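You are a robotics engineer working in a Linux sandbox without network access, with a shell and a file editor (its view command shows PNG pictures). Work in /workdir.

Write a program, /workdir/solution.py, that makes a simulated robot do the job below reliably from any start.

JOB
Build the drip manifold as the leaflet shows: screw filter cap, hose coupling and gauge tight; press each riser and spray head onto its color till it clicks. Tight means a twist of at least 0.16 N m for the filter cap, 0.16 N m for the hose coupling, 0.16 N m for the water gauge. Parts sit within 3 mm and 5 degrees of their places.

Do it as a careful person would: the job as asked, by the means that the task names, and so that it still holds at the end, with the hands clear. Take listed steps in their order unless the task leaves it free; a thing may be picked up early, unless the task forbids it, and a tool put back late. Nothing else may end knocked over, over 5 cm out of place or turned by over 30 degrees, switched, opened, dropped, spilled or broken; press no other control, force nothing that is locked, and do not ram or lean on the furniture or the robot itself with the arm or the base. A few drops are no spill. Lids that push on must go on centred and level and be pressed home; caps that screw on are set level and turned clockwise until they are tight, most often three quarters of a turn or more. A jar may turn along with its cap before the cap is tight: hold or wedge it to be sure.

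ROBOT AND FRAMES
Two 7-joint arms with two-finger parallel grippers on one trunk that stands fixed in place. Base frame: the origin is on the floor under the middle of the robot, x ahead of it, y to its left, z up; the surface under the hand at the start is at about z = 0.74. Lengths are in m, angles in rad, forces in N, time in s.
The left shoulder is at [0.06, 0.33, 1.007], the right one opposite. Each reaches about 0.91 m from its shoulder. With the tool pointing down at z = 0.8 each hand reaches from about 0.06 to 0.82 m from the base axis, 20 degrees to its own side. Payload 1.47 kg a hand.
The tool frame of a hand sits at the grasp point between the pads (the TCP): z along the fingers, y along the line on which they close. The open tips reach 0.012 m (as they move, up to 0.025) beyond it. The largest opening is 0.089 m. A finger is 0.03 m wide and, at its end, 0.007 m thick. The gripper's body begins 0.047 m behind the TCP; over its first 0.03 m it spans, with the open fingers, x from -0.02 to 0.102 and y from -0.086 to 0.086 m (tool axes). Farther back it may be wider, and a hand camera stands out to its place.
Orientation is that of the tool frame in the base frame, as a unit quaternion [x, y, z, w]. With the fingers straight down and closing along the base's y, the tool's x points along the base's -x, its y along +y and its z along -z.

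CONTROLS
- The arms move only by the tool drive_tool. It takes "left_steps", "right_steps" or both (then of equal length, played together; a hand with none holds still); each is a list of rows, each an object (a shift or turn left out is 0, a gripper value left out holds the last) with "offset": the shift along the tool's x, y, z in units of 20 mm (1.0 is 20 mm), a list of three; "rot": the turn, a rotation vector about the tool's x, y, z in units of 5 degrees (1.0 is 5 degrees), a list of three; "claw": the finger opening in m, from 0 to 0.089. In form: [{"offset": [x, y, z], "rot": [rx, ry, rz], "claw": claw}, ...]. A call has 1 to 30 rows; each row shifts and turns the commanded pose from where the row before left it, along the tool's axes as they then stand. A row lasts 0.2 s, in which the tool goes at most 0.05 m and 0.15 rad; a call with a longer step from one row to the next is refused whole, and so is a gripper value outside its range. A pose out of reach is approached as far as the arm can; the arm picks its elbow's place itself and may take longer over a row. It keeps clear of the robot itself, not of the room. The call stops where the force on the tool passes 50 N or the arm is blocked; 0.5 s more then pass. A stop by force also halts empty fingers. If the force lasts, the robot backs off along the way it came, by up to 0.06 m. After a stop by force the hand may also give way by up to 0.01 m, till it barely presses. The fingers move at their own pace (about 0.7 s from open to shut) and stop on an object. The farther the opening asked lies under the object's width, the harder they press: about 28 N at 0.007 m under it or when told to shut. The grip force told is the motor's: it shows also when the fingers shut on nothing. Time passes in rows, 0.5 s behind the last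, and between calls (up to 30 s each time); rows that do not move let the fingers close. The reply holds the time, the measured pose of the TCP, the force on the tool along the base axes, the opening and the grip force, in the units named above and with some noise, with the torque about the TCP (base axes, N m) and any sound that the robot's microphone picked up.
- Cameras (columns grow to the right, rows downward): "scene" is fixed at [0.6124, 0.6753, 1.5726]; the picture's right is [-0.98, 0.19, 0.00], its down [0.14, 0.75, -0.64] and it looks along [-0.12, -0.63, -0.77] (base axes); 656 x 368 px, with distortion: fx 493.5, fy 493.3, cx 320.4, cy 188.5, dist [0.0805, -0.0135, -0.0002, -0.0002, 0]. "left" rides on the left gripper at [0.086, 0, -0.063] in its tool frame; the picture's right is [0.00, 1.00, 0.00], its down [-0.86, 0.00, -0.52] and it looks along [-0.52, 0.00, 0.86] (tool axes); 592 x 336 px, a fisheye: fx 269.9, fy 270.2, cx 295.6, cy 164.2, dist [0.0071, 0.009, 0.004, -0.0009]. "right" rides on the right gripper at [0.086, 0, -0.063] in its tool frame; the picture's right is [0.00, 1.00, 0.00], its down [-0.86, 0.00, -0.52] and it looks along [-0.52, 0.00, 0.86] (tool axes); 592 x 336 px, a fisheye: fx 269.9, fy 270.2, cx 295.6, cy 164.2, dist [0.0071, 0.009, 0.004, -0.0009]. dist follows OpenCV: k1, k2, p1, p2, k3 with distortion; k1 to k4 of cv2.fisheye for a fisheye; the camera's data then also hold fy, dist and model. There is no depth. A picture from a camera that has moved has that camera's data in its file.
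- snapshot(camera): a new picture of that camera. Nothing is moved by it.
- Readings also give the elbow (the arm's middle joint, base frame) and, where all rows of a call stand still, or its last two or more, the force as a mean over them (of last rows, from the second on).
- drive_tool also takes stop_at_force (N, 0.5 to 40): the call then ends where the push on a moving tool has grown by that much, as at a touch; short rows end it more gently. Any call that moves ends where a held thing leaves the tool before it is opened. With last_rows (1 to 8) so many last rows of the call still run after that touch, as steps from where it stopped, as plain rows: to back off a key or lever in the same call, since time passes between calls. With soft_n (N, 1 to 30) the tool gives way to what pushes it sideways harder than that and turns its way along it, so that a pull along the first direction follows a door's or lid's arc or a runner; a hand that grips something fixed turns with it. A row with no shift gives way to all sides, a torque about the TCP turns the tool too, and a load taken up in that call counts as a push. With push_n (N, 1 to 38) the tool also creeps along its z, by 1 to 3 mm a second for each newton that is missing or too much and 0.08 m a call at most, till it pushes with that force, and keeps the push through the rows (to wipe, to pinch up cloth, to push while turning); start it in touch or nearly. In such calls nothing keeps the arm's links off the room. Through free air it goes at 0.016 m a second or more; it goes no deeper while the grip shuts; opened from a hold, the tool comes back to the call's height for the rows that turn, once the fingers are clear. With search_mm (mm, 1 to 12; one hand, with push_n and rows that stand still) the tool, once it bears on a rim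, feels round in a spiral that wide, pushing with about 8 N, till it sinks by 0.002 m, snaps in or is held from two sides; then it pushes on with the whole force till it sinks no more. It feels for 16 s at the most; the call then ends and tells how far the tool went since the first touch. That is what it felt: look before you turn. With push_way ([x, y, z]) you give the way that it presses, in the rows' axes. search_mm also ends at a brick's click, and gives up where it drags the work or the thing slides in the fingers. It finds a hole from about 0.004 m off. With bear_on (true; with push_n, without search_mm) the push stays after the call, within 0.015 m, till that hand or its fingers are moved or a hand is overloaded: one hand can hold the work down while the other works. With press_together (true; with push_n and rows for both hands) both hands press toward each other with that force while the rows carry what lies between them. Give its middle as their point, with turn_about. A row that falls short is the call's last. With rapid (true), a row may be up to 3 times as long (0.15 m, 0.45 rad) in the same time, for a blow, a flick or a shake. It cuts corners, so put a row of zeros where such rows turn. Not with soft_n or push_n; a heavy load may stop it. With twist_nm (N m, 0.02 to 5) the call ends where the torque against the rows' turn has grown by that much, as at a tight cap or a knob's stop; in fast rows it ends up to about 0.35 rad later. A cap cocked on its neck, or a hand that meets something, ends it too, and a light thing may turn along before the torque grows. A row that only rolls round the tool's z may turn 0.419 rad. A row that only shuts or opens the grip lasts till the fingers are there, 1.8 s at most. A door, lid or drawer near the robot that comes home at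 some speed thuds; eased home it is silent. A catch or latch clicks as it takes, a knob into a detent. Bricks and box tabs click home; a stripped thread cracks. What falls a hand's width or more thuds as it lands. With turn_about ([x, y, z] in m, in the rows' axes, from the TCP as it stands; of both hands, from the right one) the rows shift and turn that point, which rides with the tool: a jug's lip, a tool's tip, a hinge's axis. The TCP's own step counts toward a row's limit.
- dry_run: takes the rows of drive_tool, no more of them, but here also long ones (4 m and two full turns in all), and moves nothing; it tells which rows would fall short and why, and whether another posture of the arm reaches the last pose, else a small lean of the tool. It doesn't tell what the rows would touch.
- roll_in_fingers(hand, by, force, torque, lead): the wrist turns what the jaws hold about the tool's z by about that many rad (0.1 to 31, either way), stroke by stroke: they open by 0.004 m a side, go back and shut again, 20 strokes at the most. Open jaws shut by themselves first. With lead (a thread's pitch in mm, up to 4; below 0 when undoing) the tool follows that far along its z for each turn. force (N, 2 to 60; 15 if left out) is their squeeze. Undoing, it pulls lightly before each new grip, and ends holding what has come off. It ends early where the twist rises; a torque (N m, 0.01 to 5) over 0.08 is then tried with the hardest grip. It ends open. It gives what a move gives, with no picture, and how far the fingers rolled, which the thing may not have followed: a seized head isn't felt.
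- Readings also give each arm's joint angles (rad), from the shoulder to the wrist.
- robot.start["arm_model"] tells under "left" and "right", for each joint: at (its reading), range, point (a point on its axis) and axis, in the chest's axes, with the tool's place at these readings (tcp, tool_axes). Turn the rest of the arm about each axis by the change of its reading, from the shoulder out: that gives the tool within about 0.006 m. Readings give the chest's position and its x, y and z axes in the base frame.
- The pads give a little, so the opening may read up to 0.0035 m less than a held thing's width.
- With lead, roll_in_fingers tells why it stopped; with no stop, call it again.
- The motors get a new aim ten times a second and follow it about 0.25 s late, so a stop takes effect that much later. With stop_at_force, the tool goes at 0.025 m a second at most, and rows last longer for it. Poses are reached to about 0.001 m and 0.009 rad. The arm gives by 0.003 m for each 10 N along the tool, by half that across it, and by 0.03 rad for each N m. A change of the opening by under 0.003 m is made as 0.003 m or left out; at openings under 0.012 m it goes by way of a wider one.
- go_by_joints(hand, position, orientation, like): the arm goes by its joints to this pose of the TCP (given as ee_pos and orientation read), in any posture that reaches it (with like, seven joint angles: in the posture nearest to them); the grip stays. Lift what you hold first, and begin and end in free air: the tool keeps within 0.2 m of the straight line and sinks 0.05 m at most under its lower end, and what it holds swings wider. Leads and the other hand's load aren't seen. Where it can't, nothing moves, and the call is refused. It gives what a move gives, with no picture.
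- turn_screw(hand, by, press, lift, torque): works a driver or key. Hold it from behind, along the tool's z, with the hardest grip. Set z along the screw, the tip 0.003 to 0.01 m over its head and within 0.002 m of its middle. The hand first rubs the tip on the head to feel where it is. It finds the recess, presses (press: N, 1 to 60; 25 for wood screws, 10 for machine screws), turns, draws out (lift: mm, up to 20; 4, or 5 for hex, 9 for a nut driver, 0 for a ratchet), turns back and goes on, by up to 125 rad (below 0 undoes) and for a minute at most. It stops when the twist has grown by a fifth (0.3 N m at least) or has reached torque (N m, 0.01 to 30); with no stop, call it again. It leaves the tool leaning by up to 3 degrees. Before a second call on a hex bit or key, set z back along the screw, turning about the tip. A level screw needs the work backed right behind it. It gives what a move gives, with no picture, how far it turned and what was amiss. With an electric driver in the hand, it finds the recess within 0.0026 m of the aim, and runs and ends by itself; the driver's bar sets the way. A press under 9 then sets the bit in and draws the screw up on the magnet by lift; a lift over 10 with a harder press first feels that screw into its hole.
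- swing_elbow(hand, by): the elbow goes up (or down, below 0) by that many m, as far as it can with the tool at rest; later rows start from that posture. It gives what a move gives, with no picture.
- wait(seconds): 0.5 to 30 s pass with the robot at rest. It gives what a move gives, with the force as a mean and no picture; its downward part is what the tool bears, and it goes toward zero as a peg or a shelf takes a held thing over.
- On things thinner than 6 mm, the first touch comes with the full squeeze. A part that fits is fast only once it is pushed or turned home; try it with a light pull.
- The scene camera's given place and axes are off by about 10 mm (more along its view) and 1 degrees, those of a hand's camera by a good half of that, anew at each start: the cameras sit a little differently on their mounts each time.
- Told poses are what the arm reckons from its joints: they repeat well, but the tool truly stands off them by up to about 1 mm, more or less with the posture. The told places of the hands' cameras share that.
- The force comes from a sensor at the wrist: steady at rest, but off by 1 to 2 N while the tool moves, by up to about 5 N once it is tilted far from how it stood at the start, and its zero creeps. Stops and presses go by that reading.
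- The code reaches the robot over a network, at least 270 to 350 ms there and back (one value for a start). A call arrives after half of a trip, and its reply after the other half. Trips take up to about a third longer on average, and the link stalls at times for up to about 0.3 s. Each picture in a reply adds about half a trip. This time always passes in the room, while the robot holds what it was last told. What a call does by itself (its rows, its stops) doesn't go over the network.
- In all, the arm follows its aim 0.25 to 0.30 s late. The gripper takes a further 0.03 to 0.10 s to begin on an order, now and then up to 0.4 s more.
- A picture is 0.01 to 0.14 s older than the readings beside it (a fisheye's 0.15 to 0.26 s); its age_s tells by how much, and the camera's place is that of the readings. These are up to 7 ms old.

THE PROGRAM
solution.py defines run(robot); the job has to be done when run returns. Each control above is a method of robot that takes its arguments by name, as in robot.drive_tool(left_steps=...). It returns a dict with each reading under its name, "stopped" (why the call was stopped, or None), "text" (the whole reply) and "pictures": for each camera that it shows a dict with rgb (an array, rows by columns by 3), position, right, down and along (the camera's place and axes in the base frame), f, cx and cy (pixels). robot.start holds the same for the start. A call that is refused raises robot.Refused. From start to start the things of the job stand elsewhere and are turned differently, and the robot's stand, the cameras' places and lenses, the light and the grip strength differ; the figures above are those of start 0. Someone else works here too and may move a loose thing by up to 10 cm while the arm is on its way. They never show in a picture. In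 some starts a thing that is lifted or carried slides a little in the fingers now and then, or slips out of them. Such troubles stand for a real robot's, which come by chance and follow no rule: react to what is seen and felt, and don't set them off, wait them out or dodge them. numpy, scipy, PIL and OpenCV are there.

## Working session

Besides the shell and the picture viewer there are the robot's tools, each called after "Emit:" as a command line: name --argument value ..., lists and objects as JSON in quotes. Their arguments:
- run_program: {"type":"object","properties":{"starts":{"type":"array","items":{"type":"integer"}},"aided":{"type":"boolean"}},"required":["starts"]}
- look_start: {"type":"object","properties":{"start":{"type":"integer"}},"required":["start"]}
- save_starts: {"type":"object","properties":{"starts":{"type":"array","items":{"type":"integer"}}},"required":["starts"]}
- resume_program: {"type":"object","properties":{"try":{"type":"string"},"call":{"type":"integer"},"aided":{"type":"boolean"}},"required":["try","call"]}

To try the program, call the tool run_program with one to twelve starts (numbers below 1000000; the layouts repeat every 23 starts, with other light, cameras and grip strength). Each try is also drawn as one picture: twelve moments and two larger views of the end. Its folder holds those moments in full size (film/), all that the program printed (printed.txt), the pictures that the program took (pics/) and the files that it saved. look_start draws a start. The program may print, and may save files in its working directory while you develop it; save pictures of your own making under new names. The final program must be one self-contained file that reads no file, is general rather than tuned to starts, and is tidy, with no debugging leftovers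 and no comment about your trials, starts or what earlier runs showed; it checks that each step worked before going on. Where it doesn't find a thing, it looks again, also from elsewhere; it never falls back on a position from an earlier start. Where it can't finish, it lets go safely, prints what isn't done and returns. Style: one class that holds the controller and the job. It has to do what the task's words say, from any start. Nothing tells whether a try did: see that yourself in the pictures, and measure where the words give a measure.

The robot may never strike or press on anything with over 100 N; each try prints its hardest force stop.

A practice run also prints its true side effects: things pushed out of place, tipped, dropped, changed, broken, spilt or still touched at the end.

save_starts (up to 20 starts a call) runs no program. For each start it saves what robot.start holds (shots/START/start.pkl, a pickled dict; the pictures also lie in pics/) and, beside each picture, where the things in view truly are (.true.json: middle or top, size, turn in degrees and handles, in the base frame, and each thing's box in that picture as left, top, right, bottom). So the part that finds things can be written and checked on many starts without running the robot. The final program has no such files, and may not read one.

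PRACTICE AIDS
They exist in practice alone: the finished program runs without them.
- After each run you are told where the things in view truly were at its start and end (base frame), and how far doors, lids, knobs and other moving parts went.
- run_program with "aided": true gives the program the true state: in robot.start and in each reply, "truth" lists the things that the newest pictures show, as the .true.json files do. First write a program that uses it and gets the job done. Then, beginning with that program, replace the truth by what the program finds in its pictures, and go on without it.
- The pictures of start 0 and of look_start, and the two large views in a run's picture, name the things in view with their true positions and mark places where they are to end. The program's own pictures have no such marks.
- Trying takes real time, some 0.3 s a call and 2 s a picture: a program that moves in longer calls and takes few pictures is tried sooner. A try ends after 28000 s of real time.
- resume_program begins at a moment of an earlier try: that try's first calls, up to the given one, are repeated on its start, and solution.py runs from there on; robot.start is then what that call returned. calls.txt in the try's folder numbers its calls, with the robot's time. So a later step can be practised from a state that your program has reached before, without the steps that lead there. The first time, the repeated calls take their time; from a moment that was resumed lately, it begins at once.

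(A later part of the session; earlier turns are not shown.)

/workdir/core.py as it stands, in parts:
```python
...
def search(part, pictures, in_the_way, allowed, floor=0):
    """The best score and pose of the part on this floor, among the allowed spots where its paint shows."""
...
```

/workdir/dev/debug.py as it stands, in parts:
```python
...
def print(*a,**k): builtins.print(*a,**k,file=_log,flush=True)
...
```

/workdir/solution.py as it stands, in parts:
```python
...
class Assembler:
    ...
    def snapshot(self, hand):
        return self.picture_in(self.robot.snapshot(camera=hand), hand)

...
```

View /workdir/v/m1.png

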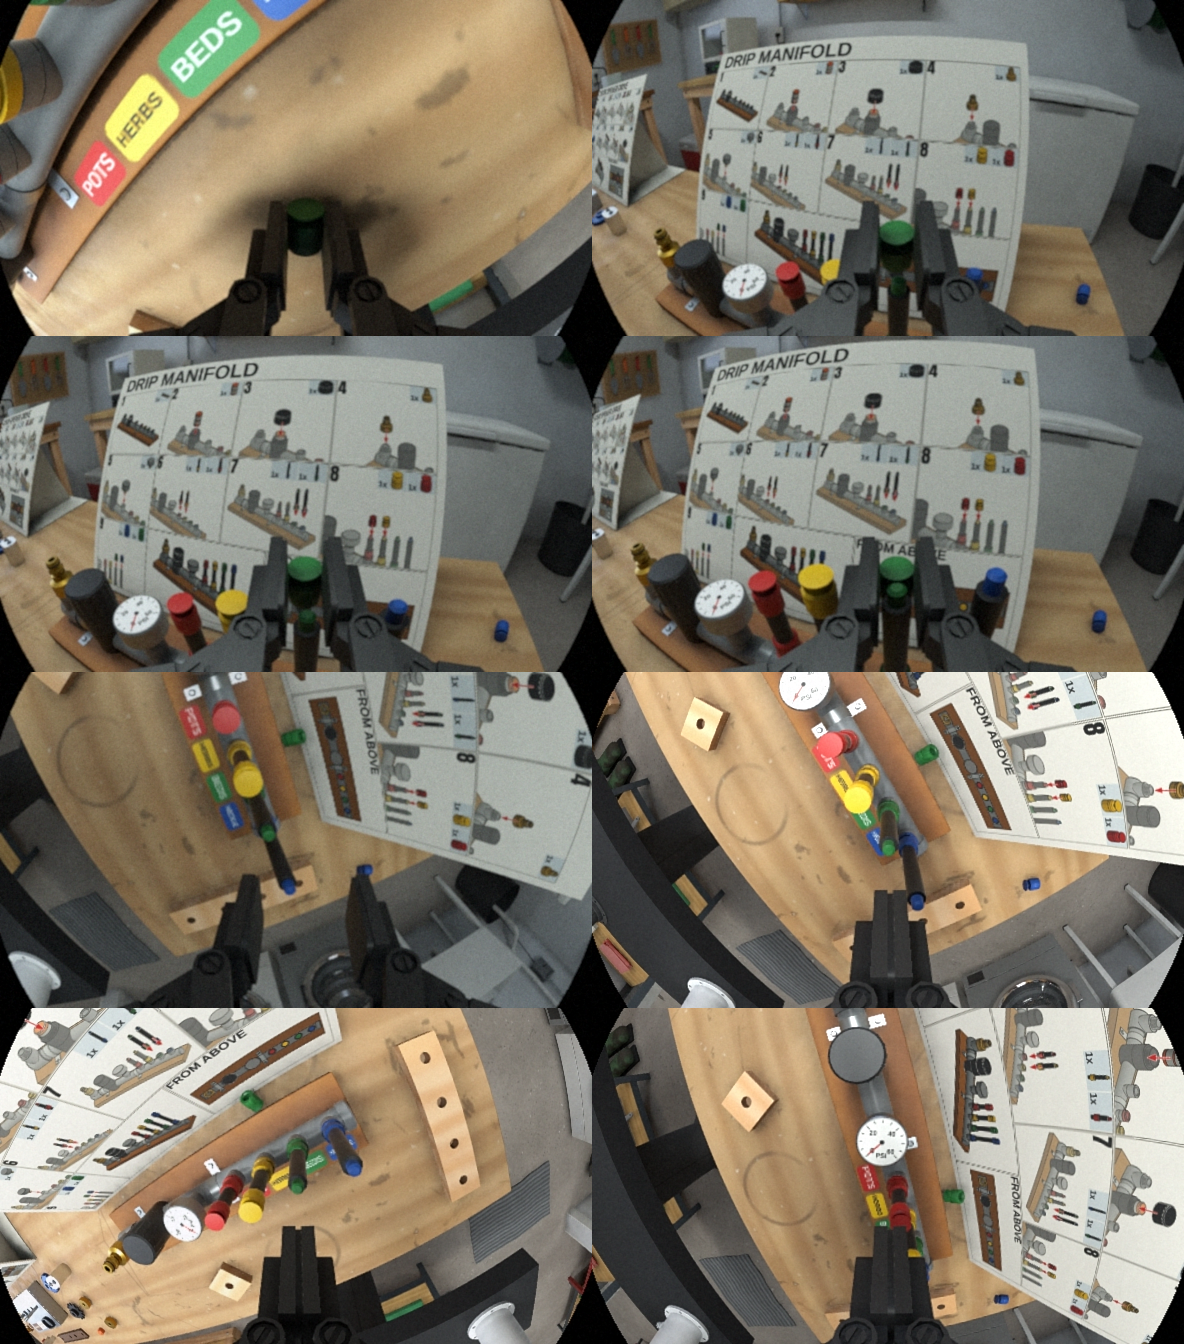

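```bash
cd /workdir; grep -n "^CAMERA\|^TABLE" src/*.py; awk '{printf "%s:%s:%s ", $1,$2,substr($4,1,2)}' runs/052_start218/calls.txt | tr ' ' '\n' | sed -n '385,425p' | tr '\n' ' '; cat > dev/probe.py <<'EOF'
import numpy as np
from scipy.spatial.transform import Rotation
np.set_printoptions(precision=1, suppress=True)
def run(robot):
    s = robot.start
    print('start keys', [k for k in s if 'ee_pos' in k], s['text'][:20])
    r = robot.wait(seconds=0.5)
    hand = min(('left', 'right'), key=lambda h: r[h + '_ee_pos'][2])
    p = robot.snapshot(camera=hand)
    R = Rotation.from_quat(r[hand + '_orientation']).as_matrix()
    print(hand, 'tcp', 1000 * np.array(r[hand + '_ee_pos']), 'F', r[hand + '_wrist_force'], 'w', r[hand + '_width'], 'x', R[:, 0].round(2).tolist(), 'z', R[:, 2].round(2).tolist())
    for t in p.get('truth', ()):
        if any(n in t['name'] for n in NAMES):
            print(t['name'], 1000 * np.array(t['centre']), 'in tool', 1000 * R.T @ (np.array(t['centre']) - r[hand + '_ee_pos']), t['yaw'], t['tilt'])
EOF
cp dev/probe.py solution.py; echo "NAMES=('green','red riser')" >> solution.py
```

```text
src/a_geometry.py:13:TABLE = np.array([0.0, 0.0, 0.74])
src/a_geometry.py:104:CAMERA = pose((86, 0, -62.8)) @ about(Y, -31.17) @ about(Z, 90)
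385:764.7:dr 386:765.8:dr 387:766.9:dr 388:767.9:dr 389:769.0:dr 390:770.0:dr 391:771.3:dr 392:773.8:dr 393:774.9:dr 394:780.0:dr 395:781.7:dr 396:782.1:dr 397:789.0:dr 398:790.2:dr 399:790.6:sn 400:793.5:dr 401:793.8:sn 402:796.0:dr 403:797.3:dr 404:798.9:dr 405:800.5:dr 406:801.7:dr 407:803.4:dr 408:803.7:sn 409:806.6:dr 410:806.9:sn 411:809.1:dr 412:810.4:dr 413:812.0:dr 414:813.6:dr 415:814.8:dr 416:816.5:dr 417:816.8:sn 418:819.7:dr 419:820.0:sn 420:822.3:dr 421:823.5:dr 422:825.1:dr 423:826.8:dr 424:827.9:dr 425:829.6:dr 
```

Emit:
resume_program --try "052_start213" --call 484 --aided true

```text
start 213: the program ran to its end; ended at 881 s after 2 calls; force stops 1, the hardest at 50 N; side effects: wj dr head green is still touched; picture: runs/053_start213/film.png
truly, at the start (base frame, m): drip manifold middle [0.632, -0.035, 0.78], turned -90.0 degrees; filter screen middle [0.581, 0.256, 0.763], turned -107.0 degrees; filter cap middle [0.758, 0.28, 0.754], turned -127.0 degrees; hose coupling middle [0.419, 0.031, 0.753], turned -23.0 degrees; water gauge middle [0.525, 0.065, 0.759], turned -76.0 degrees; red riser middle [0.48, -0.205, 0.748], turned 166.0 degrees; red spray head middle [0.472, -0.021, 0.748], turned -146.0 degrees; yellow riser middle [0.647, -0.313, 0.787], turned -92.0 degrees; yellow spray head middle [0.438, -0.221, 0.748], turned 91.0 degrees; green riser middle [0.485, -0.309, 0.795], turned -92.0 degrees; green spray head middle [0.522, -0.125, 0.748], turned -39.0 degrees; blue riser middle [0.593, -0.312, 0.802], turned -92.0 degrees; blue spray head middle [0.749, -0.349, 0.748], turned 154.0 degrees; gauge block middle [0.49, 0.052, 0.748], turned -62.0 degrees; riser block middle [0.566, -0.311, 0.749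], turned -92.0 degrees; manifold leaflet middle [0.794, -0.029, 0.873], turned -89.0 degrees
truly, at the end (base frame, m): drip manifold middle [0.633, -0.033, 0.78], turned -90.0 degrees; filter cap middle [0.633, 0.052, 0.824], turned -119.0 degrees; hose coupling middle [0.633, 0.117, 0.822], turned 172.0 degrees; water gauge middle [0.633, -0.018, 0.813], turned -18.0 degrees; red riser middle [0.633, -0.073, 0.823], turned -177.0 degrees; red spray head middle [0.633, -0.073, 0.858], turned 150.0 degrees; yellow riser middle [0.633, -0.11, 0.831], turned -46.0 degrees; yellow spray head middle [0.633, -0.11, 0.873], turned 165.0 degrees; green riser middle [0.633, -0.147, 0.838], turned -121.0 degrees; green spray head middle [0.651, -0.143, 0.872], turned -150.0 degrees; blue riser middle [0.633, -0.184, 0.846], turned -61.0 degrees; blue spray head middle [0.749, -0.349, 0.748], turned 154.0 degrees; manifold leaflet middle [0.794, -0.029, 0.873], turned -89.0 degrees; riser block middle [0.566, -0.311, 0.749], turned -92.0 degrees; gauge block middle [0.491, 0.051, 0.748], turned -62.0 degrees
start keys ['left_ee_pos', 'right_ee_pos'] time: 878.8
left_ee_
left tcp [ 628.7 -148.7  881.9] F [0.8, -0.9, 0.0] w 0.0164 x [-0.08, -0.03, 1.0] z [0.96, 0.26, 0.09]
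red riser [633. -73. 823.] in tool [-61.1 -71.7  18.5] -177.0 0
green riser [ 633. -147.  838.] in tool [-44.1  -0.3   0.7] -121.0 0
green spray head [ 651. -143.  872.] in tool [-11.9   0.3  22.1] -150.0 4
```

Emit:
resume_program --try "052_start218" --call 403 --aided true

```text
start 218: the program ran to its end; ended at 799 s after 2 calls; force stops 0; side effects: wj dr riser red is still touched; picture: runs/054_start218/film.png
truly, at the start (base frame, m): drip manifold middle [0.67, -0.012, 0.78], turned -135.0 degrees; filter screen middle [0.841, 0.364, 0.763], turned -162.0 degrees; filter cap middle [0.606, 0.093, 0.754], turned 108.0 degrees; hose coupling middle [0.792, 0.216, 0.753], turned -142.0 degrees; water gauge middle [0.454, -0.045, 0.759], turned -117.0 degrees; red riser middle [0.59, -0.338, 0.748], turned -63.0 degrees; red spray head middle [0.567, -0.294, 0.748], turned -21.0 degrees; yellow riser middle [0.465, -0.199, 0.787], turned -123.0 degrees; yellow spray head middle [0.509, 0.03, 0.748], turned -125.0 degrees; green riser middle [0.329, -0.11, 0.795], turned -123.0 degrees; green spray head middle [0.469, -0.114, 0.748], turned 169.0 degrees; blue riser middle [0.419, -0.169, 0.802], turned -123.0 degrees; blue spray head middle [0.736, 0.174, 0.748], turned -170.0 degrees; gauge block middle [0.654, 0.152, 0.748], turned -135.0 degrees; riser block middle [0.397, -0.155, 0.749], turned -123.0 degrees
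truly, at the end (base frame, m): drip manifold middle [0.669, -0.011, 0.78], turned -135.0 degrees; filter screen middle [0.728, 0.049, 0.809], turned 170.0 degrees; filter cap middle [0.729, 0.049, 0.824], turned 139.0 degrees; hose coupling middle [0.774, 0.095, 0.822], turned 129.0 degrees; water gauge middle [0.679, -0.001, 0.813], turned -149.0 degrees; red riser middle [0.591, -0.339, 0.748], turned -61.0 degrees; red spray head middle [0.567, -0.294, 0.748], turned -21.0 degrees; yellow riser middle [0.465, -0.199, 0.787], turned -123.0 degrees; yellow spray head middle [0.509, 0.03, 0.748], turned -125.0 degrees; green riser middle [0.329, -0.11, 0.795], turned -123.0 degrees; green spray head middle [0.469, -0.114, 0.748], turned 169.0 degrees; blue riser middle [0.419, -0.169, 0.802], turned -123.0 degrees; blue spray head middle [0.736, 0.174, 0.748], turned -170.0 degrees; riser block middle [0.397, -0.155, 0.749], turned -123.0 degrees; manifold leaflet middle [0.781, -0.137, 0.873], turned -134.0 degrees
start keys ['left_ee_pos', 'right_ee_pos'] time: 797.3
left_ee_
right tcp [ 583.7 -340.5  770.4] F [-0.2, -0.5, 0.5] w 0.018 x [-0.65, -0.76, -0.11] z [0.21, -0.04, -0.98]
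red riser [ 591. -339.  748.] in tool [-3.5 -0.3 23.3] -61.0 95
green riser [ 329. -110.  795.] in tool [-11.9 333.4 -85.7] -123.0 0
green spray head [ 469. -114.  748.] in tool [-94.5 236.5 -10.7] 169.0 90
```

```bash
cd /workdir; cat > v/first.py <<'EOF'
import re,glob,numpy as np,collections
np.set_printoptions(precision=1,suppress=True,linewidth=200)
D=collections.defaultdict(list); S=[]
for f in sorted(glob.glob('runs/0[345]*/log.txt')):
    txt=open(f).read()
    for m in re.finditer(r'== ([\w ]+?) held call (\d+).*?\n(.*?)(?=\n==|\Z)(\n== [\w ]+? call)?',txt,re.S):
        name,call,body,_=m.groups(); kind=name.split()[-1]; L=body.split('\n')
        nxt=txt[m.end(3):m.end(3)+2500]
        for i,l in enumerate(L):
            g=re.match(r"\d+ [lr] 6 \{'push_n': (\S+)\} t .*F \[\s*(\S+)\s+(\S+)\s+(\S+?)\s*\]",l)
            if g and 'push_n' not in L[i-2] and i+1<len(L) and 'foot' in L[i+1]:
                z=float(re.findall(r'-?\d+\.\d*',L[i+1])[2]); D[kind].append((z,float(g[4])-float(g[1])+5,f[5:17],call,'snap' in l))
            g=re.search(r'hold \[(.*?)\] \[(.*?)\] (\S+) SLID true-old \[(.*?)\]',l)
            if g:
                e,t=(np.array(g[k].split(),float) for k in(2,4))
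                if max(np.abs(e).max(),np.abs(t).max())>4: S.append((f[5:17],call,name,e,t,g[1].split()[-2:],re.findall(r'Setback: (.*)',body)[:1]))
for k,v in D.items():
    a=np.array([x[:2] for x in v]); print(k,len(v)); print(np.percentile(a,[0,1,5,25,50,75,95,100],axis=0).T)
    print('  odd',[(round(x[0],1),round(x[1],1),*x[2:]) for x in v if x[1]<2.5 or (k=='head' and x[0]<-3.5)])
for s in S: print(*s)
EOF
./py v/first.py
```

```text
screen 55
[[-15.2 -15.2 -15.2 -10.8  -9.5  -6.8   0.5   6.6]
 [ -0.5  -0.4  -0.3  -0.    0.    0.3   4.7   4.9]]
  odd [(-9.7, 0.3, '030_start29/', '58', False), (-9.5, 0.1, '030_start31/', '58', False), (-6.2, 0.2, '030_start33/', '58', False), (-13.0, 0.3, '030_start34/', '58', False), (-12.4, -0.1, '030_start37/', '68', False), (-9.2, 0.0, '030_start38/', '58', False), (-11.4, -0.2, '030_start39/', '60', False), (-8.0, 0.0, '030_start41/', '58', False), (-8.3, 0.0, '030_start82/', '58', False), (-6.0, -0.1, '033_start26/', '58', False), (-9.6, 0.3, '033_start28/', '58', False), (-10.5, -0.3, '033_start30/', '71', False), (-10.7, 0.0, '033_start40/', '58', False), (-9.4, 0.0, '033_start42/', '58', False), (-10.8, 0.0, '033_start43/', '56', False), (-9.7, -0.1, '033_start44/', '58', False), (-9.0, 0.1, '033_start45/', '59', False), (-10.2, 0.5, '033_start48/', '59', False), (-10.7, 0.1, '033_start49/', '58', False), (-9.9, -0.1, '033_start60/', '58', False), (-9.0, 0.2, '039_start12/', '58', False), (-10.9, 0.0, '039_start26/', '58', False), (-10.9, 0.0, '039_start30/', '56', False), (-6.8, 0.1, '039_start45/', '59', False), (-10.6, -0.4, '039_start48/', '59', False), (-9.0, 0.1, '039_start54/', '58', False), (-10.8, 0.5, '039_start55/', '58', False), (-9.6, 0.4, '039_start56/', '58', False), (-15.2, 0.3, '039_start57/', '58', False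), (-9.4, -0.4, '039_start61/', '58', False), (-9.5, 0.0, '039_start62/', '60', False), (-6.8, 0.1, '039_start63/', '63', False), (-5.5, -0.5, '041_start64/', '95', False), (-11.5, -0.1, '041_start65/', '154', False), (-7.2, 0.7, '041_start67/', '85', False), (-3.7, 0.0, '041_start68/', '116', False), (-6.1, 0.0, '041_start70/', '77', False), (-9.7, -0.1, '041_start73/', '94', False), (-5.4, -0.1, '041_start75/', '93', False), (-9.0, -0.1, '041_start76/', '77', False), (-9.7, 0.0, '041_start77/', '95', False), (-15.2, 0.2, '048_start207', '63', False), (-7.6, 0.2, '050_start11/', '59', False), (-12.0, 0.0, '050_start202', '58', False), (-11.6, 0.0, '050_start203', '58', False), (-15.2, -0.1, '050_start207', '84', False), (-11.1, 0.0, '051_start11/', '59', False), (-6.7, 0.3, '051_start202', '58', False), (-15.2, 0.3, '051_start207', '84', False)]
cap 60
[[-2.2 -2.1 -2.  -1.7 -1.4 -1.1  2.6  4.4]
 [ 2.8  3.   3.3  4.   4.4  4.9  5.8  6.4]]
  odd []
coupling 65
[[-3.5 -3.2 -2.7 -2.1 -1.4 -0.5  1.3  1.7]
 [-2.5 -1.7 -0.2  3.7  4.5  5.3  6.4  8. ]]
  odd [(-0.6, -2.5, '033_start26/', '271', False), (0.6, -0.3, '033_start48/', '137', False), (0.6, 0.1, '033_start48/', '137', False), (1.4, 0.5, '033_start48/', '137', False), (1.4, 0.5, '033_start48/', '137', False), (0.9, 0.2, '033_start48/', '137', False), (1.3, 0.4, '033_start48/', '137', False), (-0.3, -0.3, '033_start48/', '137', False), (-1.7, 2.4, '039_start56/', '144', False), (-2.4, -1.3, '039_start61/', '137', False)]
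gauge 120
[[-5.1 -4.5 -4.3 -3.9 -1.1 -0.3  0.7  1.4]
 [-0.6 -0.2  1.1  3.6  4.3  4.8  5.5  6.4]]
  odd [(-3.6, 1.0, '030_start37/', '207', False), (-3.2, 0.6, '033_start26/', '371', False), (-3.9, 1.1, '033_start42/', '196', False), (-4.2, 2.0, '039_start61/', '195', False), (-2.4, -0.4, '041_start68/', '483', False), (-4.0, 1.9, '041_start73/', '382', False), (-2.6, 1.9, '041_start75/', '741', False), (-3.8, 1.0, '048_start207', '377', False), (-4.2, 0.5, '050_start207', '438', False), (-4.4, 2.4, '051_start11/', '290', False), (-4.2, 2.2, '051_start205', '251', False), (-4.3, -0.6, '051_start207', '384', False)]
riser 238
[[-11.  -10.8 -10.3  -9.5  -7.1  -2.3  -0.2   3.1]
 [ -0.9  -0.8  -0.3   0.    1.    4.6   6.    7.6]]
  odd [(-10.2, 1.1, '030_start29/', '293', False), (-10.3, 2.2, '030_start29/', '325', False), (-6.2, 0.4, '030_start31/', '270', False), (-10.4, 0.3, '030_start31/', '342', False), (-8.2, -0.3, '030_start31/', '375', False), (-10.0, 0.0, '030_start32/', '337', False), (-3.7, 0.9, '030_start32/', '372', False), (-5.7, -0.3, '030_start33/', '261', False), (-10.1, 2.4, '030_start33/', '299', False), (-10.9, 0.8, '030_start33/', '335', False), (-10.2, 1.4, '030_start33/', '368', False), (-3.4, 0.8, '030_start34/', '356', False), (-10.3, 1.0, '030_start34/', '389', False), (-10.0, 1.6, '030_start34/', '422', False), (-9.9, 2.2, '030_start34/', '454', False), (-11.0, -0.3, '030_start37/', '262', False), (-8.8, 0.5, '030_start37/', '299', False), (-7.7, 0.3, '030_start37/', '332', False), (-4.8, -0.2, '030_start37/', '364', False), (-9.0, 0.1, '030_start38/', '298', False), (-10.3, 0.4, '030_start38/', '332', False), (-8.2, 0.2, '030_start38/', '364', False), (-7.1, 0.3, '030_start39/', '314', False), (-9.9, 2.3, '030_start39/', '382', False), (-6.9, -0.2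, '030_start41/', '266', False), (-5.6, -0.3, '030_start41/', '301', False), (-9.0, 0.5, '030_start41/', '335', False), (-10.0, 1.3, '030_start41/', '370', False), (-7.9, -0.3, '030_start82/', '249', False), (-8.1, 0.0, '030_start82/', '287', False), (-10.1, 0.2, '030_start82/', '322', False), (-6.9, 0.3, '030_start82/', '355', False), (-9.6, 0.1, '031_start27/', '56', False), (-10.0, 2.3, '031_start32/', '56', False), (-5.7, -0.4, '031_start32/', '415', False), (-10.0, 2.1, '031_start33/', '56', False), (-7.2, 0.5, '031_start33/', '427', False), (-7.7, 0.4, '031_start37/', '56', False), (-5.7, -0.3, '031_start38/', '56', False), (-7.8, -0.1, '031_start38/', '458', False), (-8.1, 0.0, '031_start82/', '56', False), (-6.1, 0.2, '033_start26/', '470', False), (-7.3, 0.2, '033_start26/', '505', False), (-9.8, 0.0, '033_start26/', '537', False), (-10.6, 1.7, '033_start28/', '286', False), (-4.9, 0.4, '033_start28/', '353', False), (-5.6, 0.3, '033_start28/', '390', False), (-7.7, 0.2, '033_start30/', '323', False), (-8.8, 1.6, '033_start30/', '361', False), (-7.3, 0.1, '033_start30/', '394', False), (-4.7, -0.1, '033_start40/', '384', False), (-5.1, -0.2, '033_start42/', '256', False), (-4.7, -0.2, '033_start42/', '328', False), (-9.5, -0.2, '033_start43/', '309', False), (-8.6, 0.0, '033_start43/', '343', False), (-8.9, -0.2, '033_start44/', '305', False), (-10.3, 0.3, '033_start44/', '370', False), (-6.5, 0.1, '033_start45/', '290', False), (-6.1, -0.5, '033_start48/', '421', False), (-8.5, -0.2, '033_start48/', '514', False), (-7.1, 0.1, '033_start49/', '254', False), (-10.2, 1.0, '033_start49/', '288', False), (-6.8, -0.1, '033_start49/', '319', False), (-9.3, 0.1, '033_start49/', '352', False), (-5.3, -0.6, '033_start60/', '346', False), (-6.2, 0.0, '039_start12/', '327',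 False), (-10.2, 2.2, '039_start12/', '364', False), (-9.5, 0.1, '039_start12/', '398', False), (-4.6, -0.3, '039_start26/', '257', False), (-10.0, 0.1, '039_start26/', '294', False), (-10.2, 0.3, '039_start26/', '328', False), (-10.1, 1.4, '039_start30/', '330', False), (-10.0, 1.6, '039_start30/', '363', False), (-6.7, -0.4, '039_start48/', '292', False), (-9.0, 0.1, '039_start48/', '325', False), (-9.8, -0.3, '039_start48/', '358', False), (-8.2, -0.1, '039_start54/', '293', False), (-9.3, 0.1, '039_start54/', '333', False), (-8.2, 0.7, '039_start54/', '367', False), (-9.1, 0.0, '039_start54/', '402', False), (-7.5, 0.1, '039_start55/', '277', False), (-7.1, -0.7, '039_start55/', '352', False), (-8.6, 0.0, '039_start56/', '279', False), (-9.9, 1.7, '039_start56/', '314', False), (-10.1, 1.6, '039_start56/', '348', False), (-10.1, 0.0, '039_start56/', '383', False), (-6.7, -0.1, '039_start57/', '359', False), (-10.3, 2.1, '039_start57/', '396', False), (-7.4, -0.2, '039_start57/', '434', False), (-9.3, -0.1, '039_start61/', '309', False), (-10.0, 0.3, '039_start61/', '379', False), (-7.4, -0.1, '039_start62/', '260', False), (-10.0, 2.5, '039_start62/', '394', False), (-9.3, -0.7, '039_start63/', '291', False), (-9.7, 1.7, '039_start63/', '325', False), (-10.0, 0.6, '039_start63/', '361', False), (-4.5, 0.0, '040_start45/', '311', False), (-4.5, -0.2, '041_start65/', '812', False), (-10.8, 0.9, '041_start66/', '379', False), (-6.7, 0.0, '041_start66/', '834', False), (-8.3, 0.1, '041_start67/', '554', False), (-4.8, -0.3, '041_start73/', '473', False), (-9.0, -0.1, '041_start73/', '544', False), (-8.1, -0.1, '041_start73/', '645', False), (-9.8, -0.3, '041_start73/', '745', False), (-8.8, 0.1, '041_start73/', '772', False), (-8.2, 0.3, '041_start75/', '835', False), (-6.6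, -0.8, '041_start75/', '909', False), (-8.4, 0.2, '041_start75/', '964', False), (-4.7, -0.8, '041_start75/', '1019', False), (-9.8, 1.8, '041_start76/', '954', False), (-8.0, -0.2, '041_start76/', '1014', False), (-8.8, -0.9, '041_start76/', '1014', False), (-8.7, -0.2, '041_start77/', '1123', False), (-4.5, -0.3, '042_start65/', '80', False), (-4.1, 0.2, '042_start65/', '193', False), (-7.7, -0.1, '042_start65/', '266', False), (-5.5, -0.5, '042_start66/', '199', False), (-10.8, 0.4, '042_start68/', '90', False), (-9.1, 0.2, '042_start68/', '859', False), (-3.0, 2.3, '042_start70/', '311', False), (-8.0, 0.4, '042_start73/', '75', False), (-2.2, 0.1, '042_start73/', '201', False), (-9.1, 0.3, '042_start76/', '307', False), (-8.6, -0.3, '042_start76/', '364', False), (-6.2, 0.1, '042_start77/', '148', False), (-2.9, 2.4, '048_start207', '444', False), (-9.1, -0.8, '048_start207', '480', False), (-7.6, 0.1, '048_start207', '516', False), (-8.9, 0.0, '048_start207', '551', False), (-9.9, 2.1, '050_start11/', '404', False), (-9.9, 0.3, '050_start11/', '496', False), (-3.4, 0.2, '050_start203', '260', False), (-9.5, 0.0, '050_start203', '309', False), (-10.2, 0.1, '050_start203', '353', False), (-7.8, 0.1, '050_start203', '397', False), (-7.3, 0.5, '051_start11/', '351', False), (-9.0, 0.4, '051_start11/', '397', False), (-8.8, -0.2, '051_start11/', '490', False), (-9.1, 0.4, '051_start202', '300', False), (-9.5, 1.9, '051_start202', '345', False), (-5.1, -0.1, '051_start205', '312', False), (-10.6, 2.3, '051_start205', '359', False), (-10.1, 2.4, '051_start205', '403', False), (-5.9, 0.0, '051_start205', '447', False), (-9.0, -0.5, '051_start207', '490', False), (-9.5, -0.2, '051_start207', '534', False), (-7.9, 0.4, '051_start207', '578', False)]
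head 203
[[-7.3 -3.6 -3.  -2.3 -1.9 -1.4  0.2  4.2]
 [ 0.3  2.7  3.1  4.1  4.6  5.   5.6  6.1]]
  odd [(-3.8, 4.5, '033_start26/', '601', False), (-7.3, 0.3, '033_start26/', '677', False), (1.2, 2.3, '033_start30/', '466', False), (-3.6, 5.1, '041_start64/', '1752', False), (-3.6, 3.3, '042_start76/', '579', False)]
030_start41/ 137 hose coupling [-4.2 -0.3 -0.3] [-0.3 -0.2 -1.9] ['0.52', '0.57'] []
033_start48/ 307 hose coupling [-0.2  0.1 -9.7] [-0.3 -0.5 -9.3] ['0.54', '0.62'] []
041_start65/ 101 filter screen [ 2.6  0.2 -0. ] [-1.5 -0.7  5.1] ['0.36', '0.3'] ['the filter screen does not go onto its port.']
041_start65/ 261 filter cap [-2.9  0.2  0.1] [-8.5  0.3  1.7] ['0.47', '0.41'] ['the filter cap does not go onto its port.']
041_start65/ 763 water gauge [2.  0.1 0. ] [ 2.4 -6.4 -0.4] ['0.35', '0.33'] []
041_start68/ 199 filter cap [-3.7  0.7 -0. ] [-8.5  2.7  7.7] ['0.48', '0.47'] ['the filter cap does not go onto its port.']
041_start73/ 185 filter cap [-4.1 -0.2 -0. ] [-7.5 -0.4  4.1] ['0.49', '0.45'] ['the filter cap does not go onto its port.']
041_start73/ 601 green riser [ 0.2 -0.1 -3. ] [ 6.  -0.  -7.4] ['0.44', '0.5'] ['the green riser does not go onto its port.']
041_start73/ 944 green spray head [-0.   0.3  3.7] [-6.   0.5  1.7] ['0.47', '0.48'] []
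041_start75/ 135 filter cap [-5.4 -0.1 -0.1] [-1.7  0.5 -0.8] ['0.57', '0.61'] ['the filter cap does not go onto its port.']
```

```bash
cd /workdir; for r in 050_start11 051_start11; do grep -A1 "== red riser loose" runs/$r/log.txt | cut -c1-170; done; cat dev/state.py; cat src/a_geometry.py | sed -n 95,208p
```

```text
== red riser loose call 344 t 695.0 cpu 25
   pick right width 12.5 11 slant 90 direct True clutter True z [ 0.07  0.08 -0.99] [ 0.23  0.32 -0.3   2.07  0.27  0.72  2.02]
== red riser loose call 338 t 694.5 cpu 30
   pick right width 12.5 11 slant 90 direct True clutter True z [ 0.07  0.08 -0.99] [ 0.23  0.32 -0.3   2.07  0.27  0.72  2.02]
# offline Assembler from a saved state: A=load('021_start0',call=None)
import glob,json,pickle,time,os
exec(open('core.py').read())
from tool_mont import mont
from tool_truth import truth
np.set_printoptions(linewidth=200,suppress=True,precision=2)
def rundir(p): return sorted(glob.glob('runs/'+p+'*'),key=len)[0]
_pf=picture_from
def picture_from(d,hand,opening=None,tool=None):
    p=_pf(d,hand)
    if opening is not None:
        p.tool=p.told@inverse(CAMERA) if tool is None else tool; p.camera=p.told; p.fingers=moved(finger_shape(opening),p.tool)
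    return p
class Fake:
    def __init__(s,start): s.start=start; s.Refused=KeyError
def load(prefix,call=None):
    run=rundir(prefix); s=int(run.split('start')[1])%23
    A=Assembler(Fake(pickle.load(open(f'shots/{s}/start.pkl','rb'))))
    f=sorted(glob.glob(run+'/state_*.pkl'),key=lambda f:int(f.split('_')[-1][:-4]))[-1] if call is None else run+'/state_%03d.pkl'%call
    vars(A).update(pickle.load(open(f,'rb'))); t,c=pickle.load(open(run+'/maps.pkl','rb'))
    for old,new in zip(A.parts,kit()): vars(old).update({k:v for k,v in vars(new).items() if k not in('state','at')})
    A.table=np.unpackbits(t)[:SPOTS[...,0].size].reshape(SPOTS.shape[:2])>0; A.clutter=np.int16(55)*np.unpackbits(c).reshape(MAP_SIZE)
    A.P={p.name:p for p in A.parts}
    return A
def topmap(A,centre=None,r=None,k=1):
    h=heights_of(A.things()); im=np.full(h.shape+(3,),60,np.uint8)
    im[np.kron(A.table,np.ones((2,2)))>0]=(150,180,200); im[A.clutter>0]=(200,120,200)
    c=cv2.applyColorMap(np.uint8(np.clip(h*2,0,255)),cv2.COLORMAP_JET); im[h>0]=c[h>0]
    if centre is not None:
        i,j=cells_of(np.array(centre,float)); r=int(r/2); im=im[max(i-r,0):i+r,max(j-r,0):j+r]
    return cv2.resize(np.ascontiguousarray(im[::-1,::-1]),None,fx=k,fy=k,interpolation=cv2.INTER_NEAREST)
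def snap(prefix,call):
    run=rundir(prefix); S=sorted(glob.glob(run+'/snap_*.pkl'),key=lambda f:int(f.split('_')[-1][:-4])); F=[f for f in sorted(glob.glob(run+'/pics/*.png'),key=lambda f:int(f.split('/')[-1].split('_')[0])) if '/000_' not in f and 'scene' not in f]
    k=S.index(run+'/snap_%03d.pkl'%call); m=pickle.load(open(S[k],'rb')); f=F[k+len(F)-len(S)]
    d=json.load(open(f[:-3]+'json')); d['rgb']=cv2.imread(f)[...,::-1]; d['position']=np.array(d['position'])
    p=picture_from(d,f.split('_')[-1][:-4],m['opening'],m.get('tool')); p.camera=m['camera']; p.meta=m; p.file=f
    return p
def bgr(p): return np.ascontiguousarray(p.rgb[...,::-1])
def draw(picture,shape,at,k=4,roi=None,in_the_way=(),size=None):
    e=outline(shape,inverse(picture.camera)@at,picture,in_the_way)
    im=np.clip(picture.rgb*picture.gains*175,0,255).astype(np.uint8)[...,::-1]
    if not len(e.points): return np.zeros((size or 50,size or 50,3),np.uint8)
    lo=e.pixels.min(0)-8; hi=e.pixels.max(0)+8
    if roi is not None: c=project(picture,apply(inverse(picture.camera)@at,np.array([roi[0]],float)))[0]; lo=c-roi[1]; hi=c+roi[1]
    if size: c=(lo+hi)/2; r=(hi-lo).max()/2; lo=c-r; hi=c+r; k=size/(2*r)
    out=cv2.warpAffine(np.ascontiguousarray(im),np.array([[k,0,-k*lo[0]],[0,k,-k*lo[1]]]),tuple(int(round(v)) for v in (hi-lo)*k),flags=cv2.INTER_CUBIC)
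    miss,w=search_edges(picture,e,2)
    for u,ww in zip(e.pixels,w): cv2.circle(out,tuple(int(round(v*8)) for v in (u-lo)*k),9,(255,255,255) if ww>.4 else (255,0,255),-1,cv2.LINE_AA,3)
    return out
def survey_pics(prefix):
    run=rundir(prefix); first=min(int(f.split('_')[-1][:-4]) for f in glob.glob(run+'/state_*.pkl')); A=load(prefix,first)
    P=[snap(prefix,c) for c in sorted(int(f.split('_')[-1][:-4]) for f in glob.glob(run+'/snap_*.pkl')) if c<=first]
    for p in P: p.camera=p.told@A.mounts[p.hand]
    return A,P
def tpose(t): return pose((*(1000*np.array(t['centre'][:2])),0))@about(Z,t['yaw'])
def set_joints(A,hand,q,opening=None):
    A.state=dict(A.state); t=forward(A.arms[hand],np.array([q],float))[0][0]
    A.state[hand+'_joint angles']=np.array(q); A.state[hand+'_ee_pos']=place_of(t)/1000+TABLE; A.state[hand+'_orientation']=Rotation.from_matrix(t[:3,:3]).as_quat()
    if opening is not None: A.state[hand+'_width']=opening/1000
    return t
def why_routes(A,hand,maps,goal,joints):
    import inspect
    src=open('core.py').read(); i=src.index('    def routes('); j=src.index('    def follow(')
    import textwrap; code=textwrap.dedent(src[i:j]).replace("        if reached.all() and not intrusion","        print(level,'unreached',np.flatnonzero(~reached),'of',len(reached),'hit',np.flatnonzero(intrusion(maps,points,2))[[0,-1]] if intrusion(maps,points,2).any() else '',len(points),intrusion(maps,points,2).max().round())\n        if reached.all() and not intrusion")
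    g=dict(globals()); exec(code,g); return g['routes'](A,hand,maps,goal,joints)
    """The rows of drive_tool that lead through these poses."""
    moves = inverse(path[:-1]) @ path[1:]
    return [{'offset': (shift / 20).tolist(), 'rot': (np.degrees(turn) / 5).tolist()}
            for shift, turn in zip(place_of(moves), turn_of(moves))]


# ---------------------------------------------------------------- the arm and its hand

POINTING_DOWN = about(Y, 180)
CAMERA = pose((86, 0, -62.8)) @ about(Y, -31.17) @ about(Z, 90)
OPEN = 89.0


def arm_from(start, hand):
    """The arm's joints as twists, from the model that the robot gives."""
    model = start['arm_model'][hand]
    chest = pose(1000 * (start['chest position'] - TABLE))
    chest[:3, :3] = np.transpose(start['chest axes'])
    points = apply(chest, 1000 * np.array(model['point']))
    axes = unit(model['axis'] @ chest[:3, :3].T)
    twists = np.zeros((7, 4, 4))
    twists[:, :3, :3] = np.cross(np.eye(3), axes[:, None])
    twists[:, :3, 3] = np.cross(points, axes)
    turn = Rotation.from_matrix(np.transpose(model['tool_axes'])).as_rotvec()
    low, high = np.transpose(model['range'])
    return Record(at=np.array(model['at']), low=low, high=high, points=points, axes=axes,
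                  twists=twists, tool=chest @ pose(1000 * np.array(model['tcp']), turn))


def forward(arm, joints):
    """The tool's pose and each joint's point and axis, for every row of joint angles."""
    link, points, axes = np.eye(4), [], []
    for k, twist in enumerate(arm.twists):
        angle = (joints[:, k] - arm.at[k])[:, None, None]
        link = link @ (np.eye(4) + np.sin(angle) * twist + (1 - np.cos(angle)) * (twist @ twist))
        points.append(link[:, :3, :3] @ arm.points[k] + place_of(link))
        axes.append(link[:, :3, :3] @ arm.axes[k])
    return link @ arm.tool, np.stack(points, 1), np.stack(axes, 1)


def backward(arm, goals, seeds, rounds=18):
    """Joint angles near the seeds that reach the goals, and whether they do so with room left."""
    joints = np.array(np.broadcast_to(seeds, (len(goals), 7)))
    low, high = arm.low + 0.12, arm.high - 0.12
    low[3], low[5], high[3], high[5] = 0.55, 0.2, 2.7, 2.6
    for _ in range(rounds):
        tools, points, axes = forward(arm, joints)
        way = tools[:, :3, 2]
        miss = np.hstack([place_of(goals) - place_of(tools), 200 * (goals[:, :3, 2] - way)])
        effect = np.concatenate([np.cross(axes, place_of(tools)[:, None] - points),
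                                 200 * np.cross(axes, way[:, None])], 2)[:, :6]
        pull = np.linalg.solve(np.swapaxes(effect, 1, 2) @ effect + 150 * np.eye(6), miss[..., None])
        step = (effect @ pull)[..., 0]
        step *= np.minimum(1, 0.5 / (np.abs(step).max(1, keepdims=True) + 1e-9))
        joints[:, :6] = np.clip(joints[:, :6] + step, low[:6], high[:6])
    tools = forward(arm, joints)[0]
    across = np.einsum('ni,nij->nj', goals[:, :3, 0], tools[:, :3, :2])
    joints[:, 6] += np.arctan2(across[:, 1], across[:, 0]) * np.sign(arm.axes[6] @ arm.tool[:3, 2])
    return joints, (length(miss) < 1) & (low[6] < joints[:, 6]) & (joints[:, 6] < high[6])


def within_reach(arm, tools, joints, rise):
    """The poses raised, and drawn toward the shoulder where need be; their joints, and whether all are reached."""
    over, inward = raised(tools, rise), unit((arm.points[0] - place_of(tools)) * (1, 1, 0))
    for _ in range(7):
        joints, reached = backward(arm, over, joints, 6)
        reached |= rise < 2
        if reached.all():
            return over, joints, True
        over = pose(15 * inward * ~reached[:, None]) @ over
    return raised(tools, rise), joints, False


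def fingertip(opening):
    """How far the fingertips reach beyond the tool's origin."""
    return np.interp(opening, (0, 16, 30, 45, 60, OPEN), (24.2, 25.3, 25.2, 23.7, 21, 12.6))


def touching_poses():
    """Poses of the shut hand with its fingertips down on the origin, and a cost for leaning."""
    yaws, leans = grid(np.arange(0, 360, 15), (0, -16, 16, -28, 28)).T
    tools = about(Z, yaws) @ POINTING_DOWN @ about(X, leans)
    corners = fingertip(0) * Z - 6 * np.sign(tools[:, 2, 1].round(3))[:, None] * Y
    return tools @ pose(-corners), np.abs(leans) / 16


def skin(low, high, step):
    """Points over the faces of a box, no farther apart than the step."""
    points = grid(*(np.linspace(a, b, int(np.ceil((b - a) / step)) + 1) for a, b in zip(low, high)))
    return points[((points == low) | (points == high)).any(1)]


def finger_points(opening):
    inner, tip = opening / 2, fingertip(opening)
    finger = np.vstack([skin((-15, inner, tip - 9), (15, inner + 7, tip), 10),
                        skin((-15, inner, -4), (15, inner + 14, tip - 10), 11)])
    return np.vstack([finger, finger * (1, -1, 1), skin((-15, -inner - 18, -35), (15, inner + 18, -14), 11)])


def body_points(opening):
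    knuckle = min(opening / 2 + 52, 87)
    return np.vstack([skin(low, high, 19) for low, high in (
        ((-9, -knuckle, -70), (9, knuckle, -34)), ((-27, -54, -60), (27, 54, -45)),
        ((-33, -55, -160), (33, 55, -70)), ((-58, -19, -118), (-45, 19, -80)),
        ((45, -15, -115), (64, 15, -100)), ((74, -15, -96), (112, 15, -64)))])


def link_points(arm, joints):
    """Middles of balls that cover the wrist and the forearm."""
    tools, points, _ = forward(arm, joints)
    shares = np.linspace(0, 1, 7)[:, None]
    forearm = points[:, None, 3] * shares + points[:, None, 4] * (1 - shares)
    return np.concatenate([apply(tools, grid((0,), (0,), (-185, -245))), forearm], 1)
```

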